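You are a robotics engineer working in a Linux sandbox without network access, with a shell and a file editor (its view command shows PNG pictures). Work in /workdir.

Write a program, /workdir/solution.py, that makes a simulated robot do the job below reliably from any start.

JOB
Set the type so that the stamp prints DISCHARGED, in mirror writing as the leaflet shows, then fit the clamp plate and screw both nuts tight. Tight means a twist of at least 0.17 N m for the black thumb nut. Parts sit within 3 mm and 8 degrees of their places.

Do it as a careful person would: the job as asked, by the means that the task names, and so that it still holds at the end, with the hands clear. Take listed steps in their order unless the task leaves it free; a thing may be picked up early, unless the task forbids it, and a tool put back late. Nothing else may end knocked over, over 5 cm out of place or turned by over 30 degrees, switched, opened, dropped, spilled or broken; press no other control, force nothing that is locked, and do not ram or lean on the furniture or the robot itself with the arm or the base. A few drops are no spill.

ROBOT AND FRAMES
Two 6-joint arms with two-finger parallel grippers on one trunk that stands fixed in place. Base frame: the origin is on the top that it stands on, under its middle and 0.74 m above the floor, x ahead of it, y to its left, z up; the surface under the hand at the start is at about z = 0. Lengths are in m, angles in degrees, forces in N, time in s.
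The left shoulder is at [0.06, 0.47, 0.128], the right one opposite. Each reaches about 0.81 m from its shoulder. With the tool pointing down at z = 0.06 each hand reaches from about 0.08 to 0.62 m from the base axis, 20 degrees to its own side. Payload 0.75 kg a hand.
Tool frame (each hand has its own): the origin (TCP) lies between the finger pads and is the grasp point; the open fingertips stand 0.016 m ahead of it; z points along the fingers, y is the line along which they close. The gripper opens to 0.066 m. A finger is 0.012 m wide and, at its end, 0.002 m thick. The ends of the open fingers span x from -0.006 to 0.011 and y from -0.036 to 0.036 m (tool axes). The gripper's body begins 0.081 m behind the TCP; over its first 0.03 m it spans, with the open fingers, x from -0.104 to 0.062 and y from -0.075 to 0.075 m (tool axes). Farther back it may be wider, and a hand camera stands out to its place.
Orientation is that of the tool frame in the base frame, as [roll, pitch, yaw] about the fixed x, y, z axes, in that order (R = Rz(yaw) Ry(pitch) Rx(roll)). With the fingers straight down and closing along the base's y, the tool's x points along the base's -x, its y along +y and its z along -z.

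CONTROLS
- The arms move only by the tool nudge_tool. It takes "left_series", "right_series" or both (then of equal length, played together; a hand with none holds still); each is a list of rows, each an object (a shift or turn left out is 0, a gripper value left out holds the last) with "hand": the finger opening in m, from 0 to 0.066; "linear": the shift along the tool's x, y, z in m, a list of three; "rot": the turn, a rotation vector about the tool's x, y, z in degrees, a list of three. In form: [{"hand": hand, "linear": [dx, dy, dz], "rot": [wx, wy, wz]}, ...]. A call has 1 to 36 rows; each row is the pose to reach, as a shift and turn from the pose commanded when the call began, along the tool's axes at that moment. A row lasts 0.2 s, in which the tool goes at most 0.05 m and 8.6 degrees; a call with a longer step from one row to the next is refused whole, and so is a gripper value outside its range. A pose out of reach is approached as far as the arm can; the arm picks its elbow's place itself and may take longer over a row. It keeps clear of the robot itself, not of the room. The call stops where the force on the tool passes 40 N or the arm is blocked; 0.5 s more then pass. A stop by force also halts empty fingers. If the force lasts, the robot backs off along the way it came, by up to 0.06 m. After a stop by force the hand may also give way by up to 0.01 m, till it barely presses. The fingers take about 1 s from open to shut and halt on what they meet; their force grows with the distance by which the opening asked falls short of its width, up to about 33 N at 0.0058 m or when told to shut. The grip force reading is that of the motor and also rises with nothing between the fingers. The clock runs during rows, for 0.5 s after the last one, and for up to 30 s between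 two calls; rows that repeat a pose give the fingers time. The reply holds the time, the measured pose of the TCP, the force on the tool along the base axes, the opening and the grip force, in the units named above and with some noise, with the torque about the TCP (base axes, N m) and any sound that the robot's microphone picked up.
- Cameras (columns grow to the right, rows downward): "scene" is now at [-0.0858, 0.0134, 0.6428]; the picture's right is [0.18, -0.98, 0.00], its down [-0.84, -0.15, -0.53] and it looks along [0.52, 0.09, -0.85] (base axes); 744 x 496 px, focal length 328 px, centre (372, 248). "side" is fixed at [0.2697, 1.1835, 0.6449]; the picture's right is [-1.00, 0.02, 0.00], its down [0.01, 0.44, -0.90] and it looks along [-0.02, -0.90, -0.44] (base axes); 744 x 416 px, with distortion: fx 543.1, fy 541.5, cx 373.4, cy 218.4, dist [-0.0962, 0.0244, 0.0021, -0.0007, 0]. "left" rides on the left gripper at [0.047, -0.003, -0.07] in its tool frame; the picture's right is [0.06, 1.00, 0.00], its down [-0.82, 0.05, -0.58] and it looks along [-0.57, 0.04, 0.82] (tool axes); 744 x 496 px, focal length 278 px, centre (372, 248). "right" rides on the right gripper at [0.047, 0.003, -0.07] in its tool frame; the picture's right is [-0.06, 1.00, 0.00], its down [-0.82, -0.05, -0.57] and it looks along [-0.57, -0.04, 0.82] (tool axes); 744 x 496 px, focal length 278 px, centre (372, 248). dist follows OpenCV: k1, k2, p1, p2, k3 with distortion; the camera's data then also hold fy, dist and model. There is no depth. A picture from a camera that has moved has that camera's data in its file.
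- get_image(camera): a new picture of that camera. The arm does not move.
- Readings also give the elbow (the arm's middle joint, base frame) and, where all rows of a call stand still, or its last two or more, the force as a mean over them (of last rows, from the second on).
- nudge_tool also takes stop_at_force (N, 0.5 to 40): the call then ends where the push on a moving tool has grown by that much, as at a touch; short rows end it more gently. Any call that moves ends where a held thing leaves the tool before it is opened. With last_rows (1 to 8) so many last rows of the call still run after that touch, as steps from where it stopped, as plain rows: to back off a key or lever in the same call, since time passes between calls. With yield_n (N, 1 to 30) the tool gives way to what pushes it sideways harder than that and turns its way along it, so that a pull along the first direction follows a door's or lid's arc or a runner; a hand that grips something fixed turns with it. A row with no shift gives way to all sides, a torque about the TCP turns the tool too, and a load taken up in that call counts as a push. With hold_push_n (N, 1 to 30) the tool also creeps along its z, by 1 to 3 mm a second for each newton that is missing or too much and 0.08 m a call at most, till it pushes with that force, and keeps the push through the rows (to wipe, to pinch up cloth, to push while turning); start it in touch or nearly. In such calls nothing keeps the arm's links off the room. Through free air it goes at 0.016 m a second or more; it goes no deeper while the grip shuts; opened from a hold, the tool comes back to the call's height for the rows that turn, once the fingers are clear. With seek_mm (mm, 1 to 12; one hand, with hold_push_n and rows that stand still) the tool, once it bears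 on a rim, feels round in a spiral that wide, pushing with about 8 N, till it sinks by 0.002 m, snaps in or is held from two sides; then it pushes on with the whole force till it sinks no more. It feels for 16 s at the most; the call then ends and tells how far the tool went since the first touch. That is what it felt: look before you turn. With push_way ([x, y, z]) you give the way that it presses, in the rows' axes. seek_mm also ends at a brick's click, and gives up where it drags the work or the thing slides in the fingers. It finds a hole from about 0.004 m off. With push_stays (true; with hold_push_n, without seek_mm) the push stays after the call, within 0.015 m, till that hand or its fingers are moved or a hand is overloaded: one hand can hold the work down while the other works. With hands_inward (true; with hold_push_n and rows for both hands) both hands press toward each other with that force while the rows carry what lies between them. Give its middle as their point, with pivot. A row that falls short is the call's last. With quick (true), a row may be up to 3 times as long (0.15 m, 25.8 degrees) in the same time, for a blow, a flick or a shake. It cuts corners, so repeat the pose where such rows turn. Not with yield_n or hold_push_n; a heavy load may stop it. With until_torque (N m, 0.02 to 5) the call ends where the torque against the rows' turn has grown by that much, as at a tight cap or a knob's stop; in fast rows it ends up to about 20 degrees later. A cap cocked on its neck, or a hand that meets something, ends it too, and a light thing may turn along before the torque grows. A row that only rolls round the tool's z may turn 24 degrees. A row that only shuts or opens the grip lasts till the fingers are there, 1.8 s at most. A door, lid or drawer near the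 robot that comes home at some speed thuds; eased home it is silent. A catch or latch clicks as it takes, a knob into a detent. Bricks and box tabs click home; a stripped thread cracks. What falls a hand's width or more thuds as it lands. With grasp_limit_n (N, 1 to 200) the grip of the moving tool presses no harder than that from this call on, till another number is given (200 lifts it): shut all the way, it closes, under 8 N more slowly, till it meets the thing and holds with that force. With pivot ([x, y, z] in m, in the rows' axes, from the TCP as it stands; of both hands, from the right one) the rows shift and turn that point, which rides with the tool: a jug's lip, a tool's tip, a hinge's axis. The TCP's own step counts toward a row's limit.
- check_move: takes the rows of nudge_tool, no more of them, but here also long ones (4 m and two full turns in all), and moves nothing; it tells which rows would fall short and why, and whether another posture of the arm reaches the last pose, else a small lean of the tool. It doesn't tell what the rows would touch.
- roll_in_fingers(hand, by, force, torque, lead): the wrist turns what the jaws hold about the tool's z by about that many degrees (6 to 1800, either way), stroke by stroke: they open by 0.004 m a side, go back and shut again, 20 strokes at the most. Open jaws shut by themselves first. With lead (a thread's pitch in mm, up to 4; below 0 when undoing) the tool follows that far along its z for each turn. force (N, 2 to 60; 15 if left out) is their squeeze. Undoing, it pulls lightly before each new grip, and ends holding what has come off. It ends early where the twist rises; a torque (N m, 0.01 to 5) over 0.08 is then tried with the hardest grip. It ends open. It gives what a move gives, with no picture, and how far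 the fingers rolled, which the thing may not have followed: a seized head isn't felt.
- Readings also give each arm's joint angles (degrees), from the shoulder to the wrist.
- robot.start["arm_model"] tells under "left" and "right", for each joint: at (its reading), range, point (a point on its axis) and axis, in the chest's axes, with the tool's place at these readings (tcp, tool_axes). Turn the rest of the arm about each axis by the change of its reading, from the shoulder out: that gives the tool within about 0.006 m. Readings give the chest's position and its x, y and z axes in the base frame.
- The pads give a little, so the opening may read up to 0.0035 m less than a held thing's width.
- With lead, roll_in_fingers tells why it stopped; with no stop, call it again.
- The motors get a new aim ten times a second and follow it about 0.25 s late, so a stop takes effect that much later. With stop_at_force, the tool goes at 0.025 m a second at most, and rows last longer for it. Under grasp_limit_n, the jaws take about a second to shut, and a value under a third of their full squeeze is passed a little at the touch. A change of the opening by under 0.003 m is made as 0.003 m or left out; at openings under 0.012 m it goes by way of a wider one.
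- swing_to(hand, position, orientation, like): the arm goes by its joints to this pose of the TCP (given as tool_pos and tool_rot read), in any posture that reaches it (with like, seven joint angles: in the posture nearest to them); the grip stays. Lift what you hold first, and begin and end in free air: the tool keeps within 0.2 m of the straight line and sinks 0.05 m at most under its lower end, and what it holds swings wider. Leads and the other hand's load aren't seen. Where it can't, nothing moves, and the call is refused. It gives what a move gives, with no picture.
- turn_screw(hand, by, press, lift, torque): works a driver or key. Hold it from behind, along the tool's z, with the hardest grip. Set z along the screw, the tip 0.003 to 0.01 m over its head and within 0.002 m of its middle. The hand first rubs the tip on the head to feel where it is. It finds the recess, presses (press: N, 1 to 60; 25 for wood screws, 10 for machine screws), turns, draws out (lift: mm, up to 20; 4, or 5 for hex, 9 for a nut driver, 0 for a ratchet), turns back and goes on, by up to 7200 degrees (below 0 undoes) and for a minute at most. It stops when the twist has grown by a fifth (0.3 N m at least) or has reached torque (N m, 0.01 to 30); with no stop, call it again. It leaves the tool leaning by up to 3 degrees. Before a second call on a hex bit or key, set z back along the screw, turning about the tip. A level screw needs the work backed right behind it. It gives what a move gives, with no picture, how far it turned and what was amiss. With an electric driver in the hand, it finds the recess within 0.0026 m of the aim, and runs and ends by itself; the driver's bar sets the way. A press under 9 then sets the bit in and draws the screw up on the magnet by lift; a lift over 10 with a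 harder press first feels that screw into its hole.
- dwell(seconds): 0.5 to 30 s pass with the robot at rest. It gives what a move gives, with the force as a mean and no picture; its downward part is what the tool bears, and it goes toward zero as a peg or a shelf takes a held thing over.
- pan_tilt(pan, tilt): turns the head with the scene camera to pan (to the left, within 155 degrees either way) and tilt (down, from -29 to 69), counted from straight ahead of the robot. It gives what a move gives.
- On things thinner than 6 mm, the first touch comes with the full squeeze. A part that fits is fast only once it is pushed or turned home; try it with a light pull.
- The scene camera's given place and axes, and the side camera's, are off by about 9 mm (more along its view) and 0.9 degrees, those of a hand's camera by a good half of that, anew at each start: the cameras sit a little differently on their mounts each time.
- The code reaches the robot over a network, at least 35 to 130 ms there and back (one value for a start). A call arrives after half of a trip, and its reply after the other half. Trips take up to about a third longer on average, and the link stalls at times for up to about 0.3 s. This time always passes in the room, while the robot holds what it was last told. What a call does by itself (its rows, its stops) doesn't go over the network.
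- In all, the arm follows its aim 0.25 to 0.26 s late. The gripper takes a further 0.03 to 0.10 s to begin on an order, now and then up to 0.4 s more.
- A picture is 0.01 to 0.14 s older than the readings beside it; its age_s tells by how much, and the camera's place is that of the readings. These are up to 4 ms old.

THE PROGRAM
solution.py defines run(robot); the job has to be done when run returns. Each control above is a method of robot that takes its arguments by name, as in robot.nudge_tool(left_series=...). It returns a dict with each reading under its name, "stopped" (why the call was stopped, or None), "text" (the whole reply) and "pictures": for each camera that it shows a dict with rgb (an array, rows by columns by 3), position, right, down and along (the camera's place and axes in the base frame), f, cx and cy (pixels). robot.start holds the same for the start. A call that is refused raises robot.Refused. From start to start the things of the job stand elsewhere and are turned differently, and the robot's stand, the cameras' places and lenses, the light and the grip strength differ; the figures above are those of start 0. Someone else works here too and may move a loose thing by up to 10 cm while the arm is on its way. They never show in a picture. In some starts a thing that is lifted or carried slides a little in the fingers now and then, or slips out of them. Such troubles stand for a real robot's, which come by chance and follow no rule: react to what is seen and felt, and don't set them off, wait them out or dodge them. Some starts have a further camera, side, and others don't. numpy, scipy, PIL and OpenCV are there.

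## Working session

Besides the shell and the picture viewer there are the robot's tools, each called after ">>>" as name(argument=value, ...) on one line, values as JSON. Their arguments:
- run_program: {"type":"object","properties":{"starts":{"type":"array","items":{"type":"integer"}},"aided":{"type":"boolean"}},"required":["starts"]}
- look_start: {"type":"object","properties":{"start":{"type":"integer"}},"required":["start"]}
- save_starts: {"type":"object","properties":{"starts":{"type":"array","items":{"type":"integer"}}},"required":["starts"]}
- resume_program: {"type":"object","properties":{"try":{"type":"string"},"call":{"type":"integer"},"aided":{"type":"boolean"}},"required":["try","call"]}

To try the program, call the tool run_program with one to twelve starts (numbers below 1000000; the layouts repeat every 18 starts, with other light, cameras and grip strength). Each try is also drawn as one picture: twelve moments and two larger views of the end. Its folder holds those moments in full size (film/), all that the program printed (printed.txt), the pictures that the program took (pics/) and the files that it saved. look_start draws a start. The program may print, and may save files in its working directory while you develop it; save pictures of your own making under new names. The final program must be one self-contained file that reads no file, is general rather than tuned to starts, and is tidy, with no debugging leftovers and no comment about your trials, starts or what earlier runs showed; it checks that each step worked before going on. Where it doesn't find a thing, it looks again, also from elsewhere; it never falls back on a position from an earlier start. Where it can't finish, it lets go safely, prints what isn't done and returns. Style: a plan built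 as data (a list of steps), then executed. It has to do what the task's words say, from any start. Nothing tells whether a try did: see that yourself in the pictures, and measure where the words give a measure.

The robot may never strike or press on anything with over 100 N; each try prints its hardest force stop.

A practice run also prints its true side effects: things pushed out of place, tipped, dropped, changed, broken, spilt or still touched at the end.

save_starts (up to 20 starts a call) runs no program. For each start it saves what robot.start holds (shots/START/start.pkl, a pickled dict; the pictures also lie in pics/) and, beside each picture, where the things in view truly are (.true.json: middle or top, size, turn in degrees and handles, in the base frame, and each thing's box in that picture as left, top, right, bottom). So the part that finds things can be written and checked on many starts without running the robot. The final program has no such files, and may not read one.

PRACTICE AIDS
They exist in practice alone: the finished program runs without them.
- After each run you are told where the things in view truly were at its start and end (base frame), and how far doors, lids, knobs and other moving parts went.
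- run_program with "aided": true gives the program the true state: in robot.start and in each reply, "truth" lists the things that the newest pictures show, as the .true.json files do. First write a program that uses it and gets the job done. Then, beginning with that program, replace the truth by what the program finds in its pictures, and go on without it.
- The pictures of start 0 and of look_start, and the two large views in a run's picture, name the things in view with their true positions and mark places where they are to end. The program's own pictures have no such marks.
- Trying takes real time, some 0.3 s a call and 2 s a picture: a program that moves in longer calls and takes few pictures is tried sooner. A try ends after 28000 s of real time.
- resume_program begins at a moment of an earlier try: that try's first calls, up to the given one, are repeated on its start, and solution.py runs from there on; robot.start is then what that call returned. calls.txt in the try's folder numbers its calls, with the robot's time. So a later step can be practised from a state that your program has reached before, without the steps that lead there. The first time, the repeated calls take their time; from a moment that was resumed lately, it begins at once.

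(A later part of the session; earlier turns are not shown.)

```bash
cd /workdir && cat parts/d_find.py; cat tools/ov.py; cat /tmp/l.py; ls runs; ls shots
```

```text
# ---------------------------------------------------------------- finding the loose parts

def arc(u, v, wide, high, start, end):
    angles = np.radians(np.linspace(start, end, 18))
    return list(zip(u + wide * np.cos(angles), v + high * np.sin(angles)))


# The strokes of the raised letters as (y, x) in a slug's frame: its origin under the foot, x to the letter's top.
STROKES = {
    "A": [[(-3.6, -5.6), (0, 5.6), (3.6, -5.6)], [(-2.3, -2.2), (2.3, -2.2)]],
    "C": [arc(0, 0, 3.6, 5.6, 42, 318)],
    "D": [[(-3.6, -5.6), (-3.6, 5.6), *arc(-0.5, 0, 4.1, 5.6, 90, -90), (-3.6, -5.6)]],
    "E": [[(3.6, 5.6), (-3.6, 5.6), (-3.6, -5.6), (3.6, -5.6)], [(-3.6, 0), (2.2, 0)]],
    "G": [[*arc(0, 0, 3.6, 5.6, 42, 352), (0.5, -0.8)]],
    "H": [[(-3.6, -5.6), (-3.6, 5.6)], [(3.6, -5.6), (3.6, 5.6)], [(-3.6, 0), (3.6, 0)]],
    "I": [[(0, -5.6), (0, 5.6)], [(-2.2, 5.6), (2.2, 5.6)], [(-2.2, -5.6), (2.2, -5.6)]],
    "N": [[(-3.6, -5.6), (-3.6, 5.6), (3.6, -5.6), (3.6, 5.6)]],
    "R": [[(-3.6, -5.6), (-3.6, 5.6), *arc(0.4, 2.6, 3.2, 3, 90, -90), (-3.6, -0.4)], [(0, -0.4), (3.6, -5.6)]],
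    "S": [[*arc(0, 2.8, 3.6, 2.8, 20, 270), *arc(0, -2.8, 3.6, 2.8, 90, -160)]],
    "T": [[(-3.6, 5.6), (3.6, 5.6)], [(0, 5.6), (0, -5.6)]],
}
SYMMETRIC = "HINS"
LETTER_Z = 29.0

SLUG = Solid([box((-11, 11), (-5.5, 5.5), (0, 8)), box((-8, 8), (-5.5, 5.5), (8, 27.5))], step=1.5)
NUT_HEIGHT = 12.5
NUT = Solid([box((-x, x), (-y, y), (0, NUT_HEIGHT), 0) for x, y, *_ in ring(0, 0, 0, 12.2, 24)[1:6]],
            [ring(0, 0, NUT_HEIGHT, 12.2, 40), ring(0, 0, 0, 12.2, 40), ring(0, 0, NUT_HEIGHT, 3.6, 12)])
PLATE = Solid([box((s * 9, s * 19), (-68.5, 68.5), (0, 5)) for s in (1, -1)]
              + [box((-19, 19), (s * 68.5, s * 110), (0, 5)) for s in (1, -1)],
              [ring(0, s * STUD_Y, 5, 3.3) for s in (1, -1)])
SOLIDS = {"slug": SLUG, "nut": NUT, "plate": PLATE}
HOLDER_HULL = np.array(list(itertools.product((-19, 19), (-112, 112), (60, 80))))

# How a part can rest on level ground: its pose there, and the height of the outline that shows from above.
RESTS = [("slug", shift(z=5.5) @ turn(x=90) @ shift(z=-14), 11.0),
         ("slug", shift(z=10) @ turn(y=98.7) @ shift(z=-14), 18.0),
         ("nut", np.eye(4), NUT_HEIGHT)]
PLATE_HOME = shift(110, 0, 18)
# The levels on which parts are looked for, each with its ranges in x and y.
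GROUNDS = [(BOARD_TOP, (-145, 185), (-360, 360)), (0, (-240, 280), (-470, 470)), (23, (70, 150), (-130, 130)),
           (SLOT_FLOOR, (-40, 40), (-130, 130)), (SLOT_RIM, (-40, 40), (-100, 100))]


def lettered_slug(letter):
    """A slug's solid with the edges of its raised letter."""
    middle = np.vstack([line((a[1], a[0], 0), (b[1], b[0], 0), int(4 * norm(np.subtract(a, b))) + 1)
                        for stroke in STROKES[letter] for a, b in zip(stroke, stroke[1:])
                        if norm(np.subtract(a, b)) > 0.01])
    aside = np.c_[np.cross(middle[::5, 3:], (0, 0, 1)), 0 * middle[::5, 3:]]
    outline = np.vstack([middle[::5] + aside, middle[::5] - aside])
    outline = outline[norm(outline[:, None, :3] - middle[:, :3], axis=2).min(1) > 0.9]
    core = [box((x - 0.65, x + 0.65), (y - 0.65, y + 0.65), (27.5, 30), 0) for x, y in middle[::4, :2]]
    return Solid([*SLUG.boxes, *core], [outline + (0, 0, z, 0, 0, 0) for z in (27.6, 30)], step=1.5)


class Part:
    """A loose part where it was last seen."""

    def __init__(self, kind, pose, letter=None):
        self.kind, self.pose, self.letter, self.solid = kind, pose, letter, SOLIDS[kind]
        self.score, self.fitted = 0.0, False

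    def at(self, pose):
        return Part(self.kind, pose, self.letter)

    @property
    def corners(self):
        return apply(self.pose, [c for b in self.solid.boxes for c in itertools.product(b[0:6:3], b[1:6:3], b[2:6:3])])

    @property
    def middle(self):
        return apply(self.pose, (0, 0, self.solid.boxes[:, 5].max() / 2))

    @property
    def upright(self):
        return lean(self.pose) < 30


def on_board(x, y, margin=0.0):
    return BOARD_X[0] + margin < x < BOARD_X[1] - margin and abs(y) < BOARD_Y - margin


def can_rest(x, y, ground):
    """Whether a part's middle can be at this place with a ground of this height under it."""
    if ground > 60:
        return abs(x) < 18 and (abs(y) < 78 if ground > SLOT_FLOOR else abs(y) < 112)
    if ground:
        return on_board(x, y, -4)
    return not on_board(x, y, -2) and not (x > 175 and abs(y) < 190)


def redness(view):
    red, green, blue = np.moveaxis(cv2.GaussianBlur(view.rgb.astype(np.float32), (0, 0), 0.5), 2, 0)
    return np.maximum((red - green - 1.5 * abs(green - blue)) / (red + 25), 0)


def top_view(views, x, y, z, scale):
    """The level z within the ranges x and y as seen from straight above, pieced together from the nearest views."""
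    size = np.round(scale * np.r_[np.ptp(x), np.ptp(y)]).astype(int)
    xs, ys = ((np.arange(n) - (n - 1) / 2) / scale for n in size)
    xs, ys = np.float32(np.mean(x) + xs), np.float32(np.mean(y) - ys)
    to_board = np.array([[1 / scale, 0, xs[0]], [0, -1 / scale, ys[0]], [0, 0, z], [0, 0, 1]])
    total, weights = np.zeros((size[1], size[0], 4), np.float32), np.zeros(size[::-1], np.float32)
    for view in views:
        if view.layers is None:
            view.layers = np.dstack([view.rgb.astype(np.float32), redness(view)])
        usable = np.pad(view.free[1:-1, 1:-1], 1)
        if z < 60:
            cv2.fillConvexPoly(usable, cv2.convexHull(view.project(HOLDER_HULL).astype(np.int32)), 0)
        lens = np.c_[view.focal * np.eye(3, 2), np.r_[(view.size - 1) / 2, 1]]
        warp = lens @ inv(view.pose)[:3] @ to_board
        layers, weight = (cv2.warpPerspective(a, warp, size, flags=cv2.INTER_LINEAR | cv2.WARP_INVERSE_MAP)
                          for a in (view.layers, np.minimum(cv2.distanceTransform(usable, cv2.DIST_L2, 3), 12)))
        eye = np.float32(view.pose[:3, 3])
        nearness = 4e4 / ((xs - eye[0]) ** 2 + (ys[:, None] - eye[1]) ** 2 + (eye[2] - np.float32(z)) ** 2)
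        ahead = warp[2, 0] * np.arange(size[0]) + warp[2, 1] * np.arange(size[1])[:, None] + warp[2, 2] > 0
        weight *= weight * nearness ** 4 * ahead
        total += layers * weight[..., None]
        weights += weight
    total /= weights[..., None] + 1e-9
    top = View(total[..., :3], 1e4 * scale, shift(np.mean(x), np.mean(y), z + 1e4) @ turn(x=180))
    top.free = cv2.erode(np.uint8(weights > 0.01), np.ones((5, 5)))
    top.layers = total
    return top


def summits(values, radius, least, count):
    """The pixels of the highest local maxima."""
    rows, columns = np.nonzero((values >= cv2.dilate(values, np.ones((2 * radius + 1,) * 2))) & (values > least))
    return np.c_[columns, rows][np.argsort(-values[rows, columns])[:count]]


def letter_template(letter, yaw):
    """A letter from above on 40 x 40 pixels of half a millimetre, with zero mean and unit norm."""
    canvas = np.zeros((160, 160), np.float32)
    for stroke in STROKES[letter]:
        points = np.array(stroke)[:, ::-1] @ turn(z=yaw)[:2, :2].T * (8, -8) + 79.5
        cv2.polylines(canvas, [np.round(points * 16).astype(np.int32)], False, 1, 17, shift=4)
    canvas = cv2.GaussianBlur(canvas, (0, 0), 4).reshape(40, 4, 40, 4).mean((1, 3)).ravel()
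    return (canvas - canvas.mean()) / norm(canvas - canvas.mean())


READINGS = [(letter, yaw) for letter in STROKES for yaw in range(0, 180 if letter in SYMMETRIC else 360, 6)]
TEMPLATES = np.array([letter_template(*reading) for reading in READINGS])


def read_letter(views, x, y, z):
    """The letter near this point: the slug's pose, the letter, how well it fits and its lead over other readings."""
    top = top_view(views, (x - 14, x + 14), (y - 14, y + 14), z, 2)
    windows = np.lib.stride_tricks.sliding_window_view(top.layers[..., 3], (40, 40)).reshape(-1, 1600)
    windows = windows - windows.mean(1, keepdims=True)
    matches = windows @ TEMPLATES.T / np.sqrt((windows ** 2).sum(1, keepdims=True) + 0.1)
    window, best = np.unravel_index(matches.argmax(), matches.shape)
    letter, yaw = READINGS[best]
    rivals = [k for k, (other, turned) in enumerate(READINGS)
              if other != letter or abs(wrap(turned - yaw, 180 if letter in SYMMETRIC else 360)) > 40]
    pose = shift(x + (window % 17 - 8) / 2, y - (window // 17 - 8) / 2, z - LETTER_Z) @ turn(z=yaw)
    return pose, letter, matches.max(), matches.max() - matches[:, rivals].max()


def best_views(views, point, count):
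    """The nearest views that show the surroundings of a point."""
    if len(views) == 1:
        return views
    around = point + np.array([(0, 0, 0), (10, 0, 0), (-10, 0, 0), (0, 10, 0), (0, -10, 0)])
    showing = [view for view in views if view.shows(view.project(around)).sum() >= 4
               and not hidden(BOARD.boxes, view.pose[:3, 3], around[:1])[0]]
    return sorted(showing, key=lambda view: norm(view.pose[:3, 3] - point))[:count]


def fit_resting(part, views, mm=2.0, degrees=6.0, stages=((5, 2), (3, 1), (3, 0.6)), count=3):
    """Refines the pose of a part that rests on something level."""
    carry = adjoint(inv(part.pose) @ shift(*part.middle))
    covariance = carry @ spread((mm, mm, 0.5), (0.7, 0.7, degrees)) @ carry.T
    sightings = [(part.solid, view) for view in best_views(views, part.middle, count)]
    part.pose, part.score, _ = fit(sightings, part.pose, covariance, stages)
    return part


def upright_slug(views, x, y, ground):
    pose, letter, match, lead = read_letter(views, x, y, ground + LETTER_Z)
    if match < 0.78:
        return None
    slug = fit_resting(Part("slug", pose, letter if lead > 0.035 else None), views, 0.7, 3, ((3, 1), (3, 0.6)))
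    slug.score += match - 0.6
    return slug if slug.score > 0.55 else None


def outline_matches(top, solid, rest, yaws):
    """For each pixel of a top view: how well a solid's outline fits there at best, and at which yaw."""
    maps = np.pad(top.edge_map(1.3), ((0, 0), (25, 25), (25, 25)))
    (width, height), middle = top.size, top.pose[:2, 3]
    best, turned = np.full((height, width), -1, np.float32), np.zeros((height, width), np.float32)
    blank = View(np.zeros((51, 51, 3)), top.focal, top.pose)
    for yaw in yaws:
        _, pixels, normals = blank.edges(solid, shift(*middle) @ turn(z=yaw) @ rest)
        directions = np.round(np.arctan2(normals[:, 1], normals[:, 0]) / np.pi * 8).astype(int) % 8
        total = np.zeros_like(best)
        for direction, (u, v) in zip(directions, np.round(pixels).astype(int)):
            total += maps[direction, v:v + height, u:u + width]
        total /= len(pixels)
        turned[total > best] = yaw
        best = np.maximum(best, total)
    return best, turned


def red_tip(slug, views):
    """How much redder a lying slug is at its letter's end than at its foot."""
    ends = [apply(slug.pose, list(itertools.product(range(-6, 7), (-4, -2, 0, 2, 4), (z, z + 1)))) for z in (28.5, -2)]
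    differences = [0.0]
    for view in best_views(views, slug.middle, 6):
        pixels = [np.clip(view.project(end) + 0.5, 0, view.size - 1).astype(int) for end in ends]
        letter, foot = (np.percentile(view.layers[p[:, 1], p[:, 0], 3], 85) for p in pixels)
        differences.append(letter - foot)
    return max(differences) + min(differences)


def resting_parts(views, ground, kind, rest, height):
    """The parts that rest on one ground in one way, found by their outline."""
    level, x, y = ground
    top = top_view(views, x, y, level + height, 1)
    flips = (0, 180) if kind == "slug" else (0,)
    matches, turned = outline_matches(top, SOLIDS[kind], rest, range(0, 360, 10) if kind == "slug" else [0])
    places = [(top.on_level(p, level + height)[:2], turned[p[1], p[0]]) for p in summits(matches, 6, 0.1, 400)]
    for (place, yaw), flip in itertools.product([p for p in places if can_rest(*p[0], level)][:25], flips):
        part = fit_resting(Part(kind, shift(*place, level) @ turn(z=yaw + flip) @ rest), views)
        if kind == "slug" and part.score > 0.3:
            red = red_tip(part, views)
            like_fixture = level > 20 or min(norm(place - pocket) for pocket in POCKETS) < 14
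            part.score += np.clip(red, -0.15, 0.1) - like_fixture * (0.25 if red < 0.12 else 0.12)
        if part.score > (0.5 if kind == "slug" else 0.45):
            yield part


def find_parts(views, known=()):
    """All slugs and nuts that the views show, other than the known ones."""
    found = []
    for ground in GROUNDS:
        level, x, y = ground
        top = top_view(views, x, y, level + LETTER_Z, 1)
        strokes = cv2.morphologyEx(top.layers[..., 3], cv2.MORPH_TOPHAT, np.ones((6, 6)))
        places = [top.on_level(pixel, level + LETTER_Z)[:2]
                  for pixel in summits(cv2.GaussianBlur(strokes, (0, 0), 4.5), 7, 0.012, 60)]
        found += [upright_slug(views, *place, level) for place in places if can_rest(*place, level)]
        for rest in RESTS:
            found += resting_parts(views, ground, *rest)
    parts = list(known)
    for part in sorted(filter(None, found), key=lambda part: -part.score):
        gaps = [(part.middle - other.middle) * (1, 1, 0.3) for other in parts if other.kind != "plate"]
        if all(norm(gap) > (11 if part.letter and abs(gap[2]) < 1 else 16) for gap in gaps):
            parts.append(part)
    return parts[len(known):]


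def find_plate(views):
    """The clamp plate on its supports, on the board, on the table or on the holder, or None."""
    searches = [(PLATE_HOME, 12, range(-6, 7, 3))]
    searches += [(shift(0, 0, z), 12, range(-6, 7, 3)) for z in (COLLAR_TOP, STUD_TOP, SLOT_FLOOR + 30)]
    searches += [(shift(x, y, z), 70, range(0, 180, 5)) for z in (BOARD_TOP, PLATE_HOME[2, 3], 2)
                 for x, y in itertools.product((-90, 40, 170), (0, -140, 140, -280, 280))]
    best = None
    for count, (centre, reach, yaws) in enumerate(searches):
        x, y, z = centre[:3, 3]
        top = top_view(views, (x - 190, x + 190), (y - 190, y + 190), z + 5, 1)
        moves = shifts(*[np.arange(-reach, reach + 1, 2)] * 2, 0)
        guess = max((scan(PLATE, top, centre @ turn(z=yaw), moves) for yaw in yaws), key=lambda guess: guess[0])[1]
        plate = fit_resting(Part("plate", guess), views, degrees=2, count=5)
        if brass_share(plate, top) > 0.5 and (best is None or plate.score > best.score):
            best = plate
        if best and best.score > 0.55 and count in (0, 3):
            break
    return best if best and best.score > 0.4 else None


def brass_share(plate, top):
    """How much of the plate's face is yellow in a top view."""
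    face = apply(plate.pose, list(itertools.product((-14, 14), range(-104, 105, 8), (5,))))
    pixels = np.clip(top.project(face) + 0.5, 0, top.size - 1).astype(int)
    red, green, blue = top.rgb[pixels[:, 1], pixels[:, 0]].T
    return np.mean((green - blue > 0.25 * red) & (green - blue > 0.8 * (red - green)))
import sys; sys.path[:0]=['/workdir/tools','/workdir/src']
from dev import *; from stamp import *; from plot import grid
from builtins import print
def T6(t): return exp6(np.r_[t[:3],np.radians(t[3:])])
def crop(v,centre,half=60,sc=4,gamma=0.6,items=(),label='',mask=True):
    c=np.round(centre).astype(int); x0,y0=c-half
    im=cv2.copyMakeBorder(v.rgb,400,400,400,400,0)[y0+400:y0+400+2*half,x0+400:x0+400+2*half]
    im=((im/255.)**gamma*255).astype(np.uint8)[...,::-1]
    im=np.ascontiguousarray(cv2.resize(im,None,fx=sc,fy=sc,interpolation=cv2.INTER_CUBIC))
    if mask:
        f=cv2.copyMakeBorder(v.free,400,400,400,400,0)[y0+400:y0+400+2*half,x0+400:x0+400+2*half]
        f=cv2.resize(f,None,fx=sc,fy=sc,interpolation=cv2.INTER_NEAREST); im[cv2.morphologyEx(f,cv2.MORPH_GRADIENT,np.ones((2,2)))>0]=(255,0,255)
    for solid,pose,col in items:
        for p in v.edges(solid,pose)[1]: cv2.circle(im,tuple(np.round((p-(x0,y0)+.5)*sc-.5).astype(int)),1,col,-1)
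    cv2.putText(im,label,(3,14),0,.5,(0,255,255),1)
    return im
def views(run): 
    R=load(run); return R,{d['n']:d for d in R['views']}
G,Rd,B=(0,255,0),(0,0,255),(255,128,0)
import json,glob,pickle
for s in range(18):
    th={}
    for c in ['scene','left','right','side']:
        try: d=json.load(open(f'shots/{s}/pics/000_{c}.true.json'))
        except: continue
        for t in d['things']:
            th[(t['name'],tuple(t['centre']))]=t
    st=pickle.load(open(f'shots/{s}/start.pkl','rb'))
    print('== start',s,list(st['pictures']),st['left_tool_pos'],st['right_tool_pos'],st['head pan, tilt'], st['pictures']['scene']['position'],st['pictures']['scene']['f'],st['pictures']['left']['f'],st['pictures']['right']['f'], st['arm_model']['left']['point'][1],st['arm_model']['right']['point'][1])
    for t in th.values():
        print('  ',t['name'].replace('letter ','').replace(' slug',''),t['centre'],t['yaw'],t['tilt'] or '', t['size'] if 'slug' not in t['name'] and 'nut' not in t['name'] else '')
002_start0
003_start0
003_start5
004_start0
005_start0
005_start10
005_start11
005_start4
006_start10
007_start0
007_start11
007_start4
008_start3
009_start3
010_start3
011_start1
012_start1
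012_start10
012_start11
012_start13
012_start16
012_start4
012_start8
013_start2
014_start2
014_start3
015_start2
016_start2
017_start2
018_start9
0
1
10
11
12
13
14
15
16
17
2
3
4
5
6
7
8
9
```

View /workdir/start0/pics/000_scene.png

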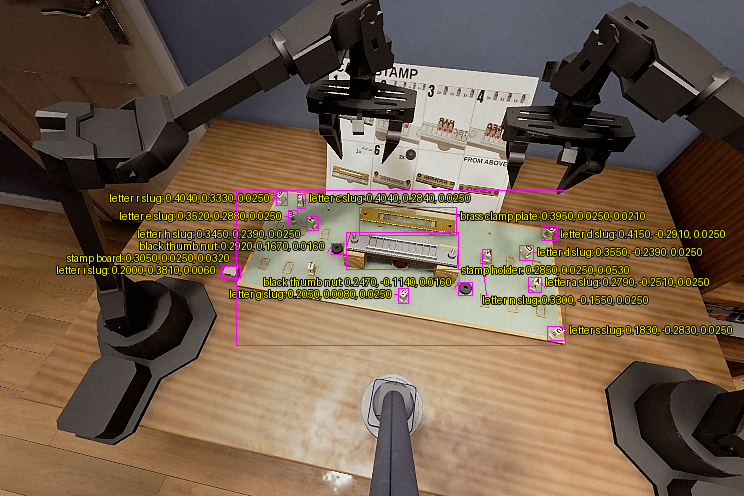

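```bash
cd /workdir && cut -c1-260 runs/017_start2/trace.txt | tail -75; cat runs/017_start2/printed.txt | cut -c1-300 | tail -30
```

```text
   [534] see_resting -> <nut None [  76.2 -218.9   16.7] hd-0 ln1 s0.62><view n534 s0.75>
   [534] settle -> True [-0.4  0.2  1.4  0.  -0.  -0.3]
   [535] lower -> -0.4  F[0.5 0.6 0.7] err[ 0.1 -0.4 -0.4]
   [535] settle -> True [-0.1 -0.4  0.4  0.1 -0.1 -0.1]
  [538] take -> [ -0.1   0.   18.3  -0.1 179.4  -0.3] s0.37
 [538] fetch -> P[  0. -98.  95.]h60l0
 [541] still_held -> True [  0.    0.   18.4  -0.1 179.4  -0.3] s0.30 w22.9 <view n541 s0.75>
 [543] still_held -> True [ -0.    0.   18.4  -0.1 179.3  -0.2] s0.32 w22.9 <view n543 s0.75>
 [543] see_holder -> [-0.6  0.3 -0.  -0.  -0.  -0.2]
 [546] settle -> True [ 0.1 -0.2  0.8 -0.4  0.1 -0. ]
 [547] lower -> 0.4  F[0.1 0.3 0.7] err[1.2 0.1 0.4]
 [548] lower -> 0.4  F[ 0.6 -0.1  6.1] err[1.  0.2 0.4]
way 1.0 [ 0.09 -0.05 -0.    0.   -0.    1.  ]
    [([0.185, -0.073, 0.099], -98.0, [0.092, 0.105])]
 [551] twist -> (np.float64(131.49907162194242), 8.4) None j7 149.5 aim 150.0 M[0.03, 0.01, 0.07] F[0.7 1.5 3.4] [ -0.1 -97.6 110.6] w23.2 right joints allow a turn about the tool's z of: [20.0, -320.0]
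    [([0.185, -0.073, 0.098], 131.0, [0.092, 0.104])]
 [554] twist -> (-300, 8.4) None j7 -149.3 aim -150.0 M[0.01, 0.01, 0.0] F[ 0.1 -0.2 -0.2] [ -2.3 -99.6 107.3] w34.4 right joints allow a turn about the tool's z of: [320.0, -20.0]
 [557] settle -> True [ 0.2 -0.3 -0.5 -0.2  0.2  0. ]
 [559] twist -> (np.float64(299.53763232644235), 8.4) None j7 149.4 aim 149.9 M[0.06, 0.01, 0.05] F[ 0.1  1.  -1.1] [ -0.5 -97.6 105.3] w23.6 right joints allow a turn about the tool's z of: [20.0, -320.0]
    [([0.185, -0.073, 0.097], -168.0, [0.091, 0.104])]
 [562] twist -> (-300, 8.4) None j7 -149.6 aim -150.1 M[-0.04, 0.0, -0.05] F[ 0.8 -0.9  0.9] [ -0.7 -98.  105.3] w33.8 right joints allow a turn about the tool's z of: [320.0, -20.0]
 [565] settle -> True [ 0.4 -0.1 -0.1 -0.3  0.3  0. ]
 [567] twist -> (np.float64(299.95120545493705), 8.4) None j7 149.8 aim 150.1 M[0.04, -0.03, 0.08] F[1.5 2.2 0.7] [  0.2 -97.8 105.3] w23.2 right joints allow a turn about the tool's z of: [20.0, -320.0]
    [([0.185, -0.073, 0.097], -106.0, [0.09, 0.103])]
 [570] twist -> (-300, 8.4) None j7 -149.6 aim -149.9 M[0.01, -0.05, -0.05] F[-0.1  0.2 -1.4] [ -0.4 -98.1 105.4] w34.4 right joints allow a turn about the tool's z of: [320.0, -20.0]
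 [571] settle -> True [-0.2 -0.4 -0.2 -0.1  0.1 -0.1]
 [573] twist -> (np.float64(299.6345044378749), 8.4) None j7 149.7 aim 149.7 M[0.02, 0.04, 0.04] F[-0.3  2.7  0.3] [ -0.4 -98.4 104.6] w23.2 right joints allow a turn about the tool's z of: [20.0, -320.0]
    [([0.185, -0.073, 0.096], -43.0, [0.089, 0.102])]
 [576] twist -> (-300, 8.4) None j7 -149.4 aim -150.3 M[0.01, 0.03, -0.02] F[ 0.3 -0.9 -0.5] [ -0.5 -98.3 105. ] w34.4 right joints allow a turn about the tool's z of: [320.0, -20.0]
 [577] settle -> True [-0.3 -0.3  0.2 -0.2  0.1 -0.6]
 [579] twist -> (np.float64(299.97595849937966), 8.4) None j7 149.1 aim 149.7 M[-0.09, 0.0, 0.1] F[ 0.5 -0.1  0.2] [ -0.3 -98.1 105. ] w23.9 right joints allow a turn about the tool's z of: [20.0, -320.0]
    [([0.185, -0.073, 0.095], 19.0, [0.089, 0.101])]
 [582] twist -> (-300, 8.4) None j7 -149.9 aim -150.3 M[-0.02, 0.01, -0.01] F[ 0.1 -0.7 -0.9] [ -0.4 -98.5 104.9] w33.8 right joints allow a turn about the tool's z of: [320.0, -20.0]
 [590] settle -> True [-0.3 -0.4  0.1 -0.1  0.1 -0.2]
 [592] twist -> (np.float64(299.90720067756104), 8.4) None j7 149.7 aim 150.3 M[-0.05, -0.01, 0.05] F[0.8 0.8 0.3] [ -0.6 -97.5 104.9] w23.2 right joints allow a turn about the tool's z of: [20.0, -320.0]
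    [([0.185, -0.073, 0.094], 79.0, [0.088, 0.1])]
 [595] twist -> (-300, 8.4) None j7 -149.0 aim -149.7 M[-0.02, 0.02, -0.04] F[-1.5 -1.3 -1.2] [ -0.3 -98.6 104.6] w34.4 right joints allow a turn about the tool's z of: [320.0, -20.0]
 [596] settle -> True [-0.5  0.1  0.7 -0.5  0.2 -0.3]
 [598] twist -> (np.float64(299.66740781647957), 8.4) None j7 149.3 aim 149.9 M[-0.06, 0.05, 0.07] F[-0.2  1.  -0.7] [  0.1 -98.5 104.3] w23.2 right joints allow a turn about the tool's z of: [20.0, -320.0]
    [([0.185, -0.073, 0.093], 140.0, [0.087, 0.099])]
 [601] twist -> (-300, 8.4) None j7 -149.4 aim -150.1 M[-0.01, 0.01, -0.06] F[-0.5 -0.5 -0.8] [  0.  -98.9 104.4] w34.4 right joints allow a turn about the tool's z of: [320.0, -20.0]
 [602] settle -> True [ 0.4  0.1  0.8 -0.4  0.4 -0.3]
 [604] twist -> (np.float64(299.9514785894071), 8.4) stopped in row 29 (right hand): the torque grew by the amount asked; the commanded pose is j7 79.6 aim 79.5 M[0.14, 0.03, -0.06] F[-0.8  0.3 -0.9] [ -0.1 -98.3 104.4] w23.6 right joints allow a turn about th
    [([0.185, -0.073, 0.093], -86.0, [0.086, 0.099])]
 [607] twist -> (np.float64(-139.4145787602766), 8.4) None j7 -60.1 aim -59.9 M[0.0, 0.03, -0.06] F[-0.2 -0.5  1. ] [ -0.2 -98.7 104.2] w33.8 right joints allow a turn about the tool's z of: [230.0, -110.0]
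 [608] settle -> True [ 0.3  0.5  1.1  0.2  0.4 -0. ]
    [([0.185, -0.073, 0.093], -86.0, [0.086, 0.099])]
 [611] twist -> (3, 1) None j7 -57.3 aim -56.9 M[-0.01, 0.08, 0.13] F[-0.4 -0.1  0.1] [  0.  -98.6 104.3] w23.2 right joints allow a turn about the tool's z of: [230.0, -110.0]
 [612] twist -> (3, 1) None j7 -54.1 aim -53.9 M[-0.11, 0.1, 0.11] F[-0.7 -0.9 -0.8] [ -0.1 -98.6 104.3] w23.2 right joints allow a turn about the tool's z of: [230.0, -120.0]
 [613] twist -> (3, 1) None j7 -51.5 aim -50.9 M[-0.14, 0.08, 0.13] F[ 0.5 -0.1 -0.3] [ -0.1 -98.6 104.3] w23.2 right joints allow a turn about the tool's z of: [220.0, -120.0]
 [614] twist -> (3, 1) None j7 -49.0 aim -47.9 M[-0.02, -0.15, 0.18] F[ 0.9 -0.2 -0.1] [ -0.1 -98.6 104.3] w23.2 right joints allow a turn about the tool's z of: [220.0, -120.0]
 [615] twist -> (3, 1) None j7 -45.9 aim -44.9 M[-0.01, -0.08, 0.2] F[ 1.2  0.4 -0.4] [ -0.2 -98.6 104.3] w23.2 right joints allow a turn about the tool's z of: [220.0, -130.0]
 [616] twist -> (3, 1) None j7 -43.0 aim -41.9 M[0.02, 0.01, 0.24] F[ 1.4  0.3 -0. ] [ -0.2 -98.6 104.2] w23.2 right joints allow a turn about the tool's z of: [210.0, -130.0]
 [617] twist -> (3, 1) None j7 -39.8 aim -38.9 M[-0.03, 0.02, 0.28] F[ 0.8  0.2 -0. ] [ -0.2 -98.7 104.2] w23.2 right joints allow a turn about the tool's z of: [210.0, -130.0]
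 [618] twist -> (3, 1) None j7 -37.1 aim -35.9 M[0.04, -0.11, 0.25] F[0.3 0.8 0.5] [ -0.3 -98.7 104.2] w23.2 right joints allow a turn about the tool's z of: [210.0, -140.0]
 [619] twist -> (3, 1) None j7 -33.8 aim -32.9 M[0.01, 0.06, 0.21] F[ 0.1 -1.3 -0.7] [ -0.3 -98.7 104.2] w23.2 right joints allow a turn about the tool's z of: [200.0, -140.0]
 [620] twist -> (3, 1) None j7 -30.5 aim -29.9 M[-0.02, 0.07, 0.27] F[ 0.  -0.3  0.3] [ -0.2 -99.1 104.4] w22.9 right joints allow a turn about the tool's z of: [200.0, -140.0]
 [621] twist -> (3, 1) None j7 -27.6 aim -26.9 M[0.03, -0.08, 0.32] F[ 0.3  0.  -0.2] [ -0.3 -99.  104.5] w22.9 right joints allow a turn about the tool's z of: [200.0, -140.0]
    [([0.185, -0.073, 0.093], -107.0, [0.086, 0.099])]
 [623] twist -> (-2, 1) None j7 -27.7 aim -28.9 M[-0.01, 0.07, -0.26] F[0.7 0.1 0.4] [ -0.3 -99.  104.5] w22.9 right joints allow a turn about the tool's z of: [200.0, -140.0]
 [624] twist -> (-2, 1) None j7 -30.0 aim -30.9 M[-0.05, 0.12, -0.19] F[0.6 0.7 0.9] [ -0.2 -99.  104.5] w22.9 right joints allow a turn about the tool's z of: [200.0, -140.0]
 [625] twist -> (-2, 1) None j7 -32.2 aim -32.9 M[-0.1, 0.15, -0.24] F[0.2 0.5 0.9] [ -0.2 -99.  104.5] w22.9 right joints allow a turn about the tool's z of: [200.0, -140.0]
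 [626] twist -> (-2, 1) None j7 -33.9 aim -34.9 M[-0.11, 0.17, -0.19] F[0.1 0.6 1.4] [ -0.1 -99.  104.4] w22.9 right joints allow a turn about the tool's z of: [210.0, -140.0]
 [627] twist -> (-2, 1) None j7 -36.1 aim -36.9 M[-0.11, 0.15, -0.15] F[0.4 0.1 1.1] [ -0.1 -99.  104.4] w22.9 right joints allow a turn about the tool's z of: [210.0, -130.0]
 [628] twist -> (-2, 1) None j7 -38.0 aim -38.9 M[-0.15, 0.13, -0.15] F[ 0.6 -0.3  0.5] [ -0.1 -99.  104.4] w22.9 right joints allow a turn about the tool's z of: [210.0, -130.0]
 [629] twist -> (-2, 1) None j7 -40.1 aim -40.9 M[-0.15, 0.11, -0.13] F[ 1.1 -2.2  0.3] [  0.  -99.  104.4] w22.9 right joints allow a turn about the tool's z of: [210.0, -130.0]
 [630] twist -> (-2, 1) None j7 -42.3 aim -42.9 M[-0.14, 0.13, -0.1] F[0.8 0.2 1.4] [  0.  -99.  104.5] w22.9 right joints allow a turn about the tool's z of: [210.0, -130.0]
 [631] twist -> (-2, 1) None j7 -44.3 aim -44.9 M[-0.17, 0.18, -0.08] F[ 0.4 -1.4  1.1] [  0.  -98.9 104.5] w22.9 right joints allow a turn about the tool's z of: [220.0, -130.0]
 [632] twist -> (-2, 1) None j7 -46.4 aim -46.9 M[-0.09, 0.09, -0.1] F[-0.7 -0.2 -0.4] [  0.1 -98.9 104.5] w22.9 right joints allow a turn about the tool's z of: [220.0, -120.0]
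 [633] twist -> (-2, 1) None j7 -48.2 aim -48.9 M[-0.2, 0.19, -0.06] F[-0.3 -1.  -0.3] [  0.1 -98.9 104.5] w22.9 right joints allow a turn about the tool's z of: [220.0, -120.0]
 [634] twist -> (-2, 1) None j7 -50.7 aim -50.9 M[-0.09, 0.01, -0.12] F[ 0.  -0.6  1.7] [  0.1 -98.8 104.5] w22.9 right joints allow a turn about the tool's z of: [220.0, -120.0]
 [635] twist -> (-2, 1) None j7 -52.5 aim -52.9 M[0.03, 0.12, -0.07] F[ 0.5 -1.2  2.3] [  0.1 -98.8 104.5] w22.9 right joints allow a turn about the tool's z of: [220.0, -120.0]
 [636] twist -> (-2, 1) None j7 -54.3 aim -54.9 M[-0.12, 0.16, -0.03] F[-0.1  1.1  1.5] [  0.2 -98.8 104.5] w22.9 right joints allow a turn about the tool's z of: [230.0, -120.0]
    [([0.185, -0.073, 0.093], -81.0, [0.086, 0.099])]
[638] screw_nut -> ok
```

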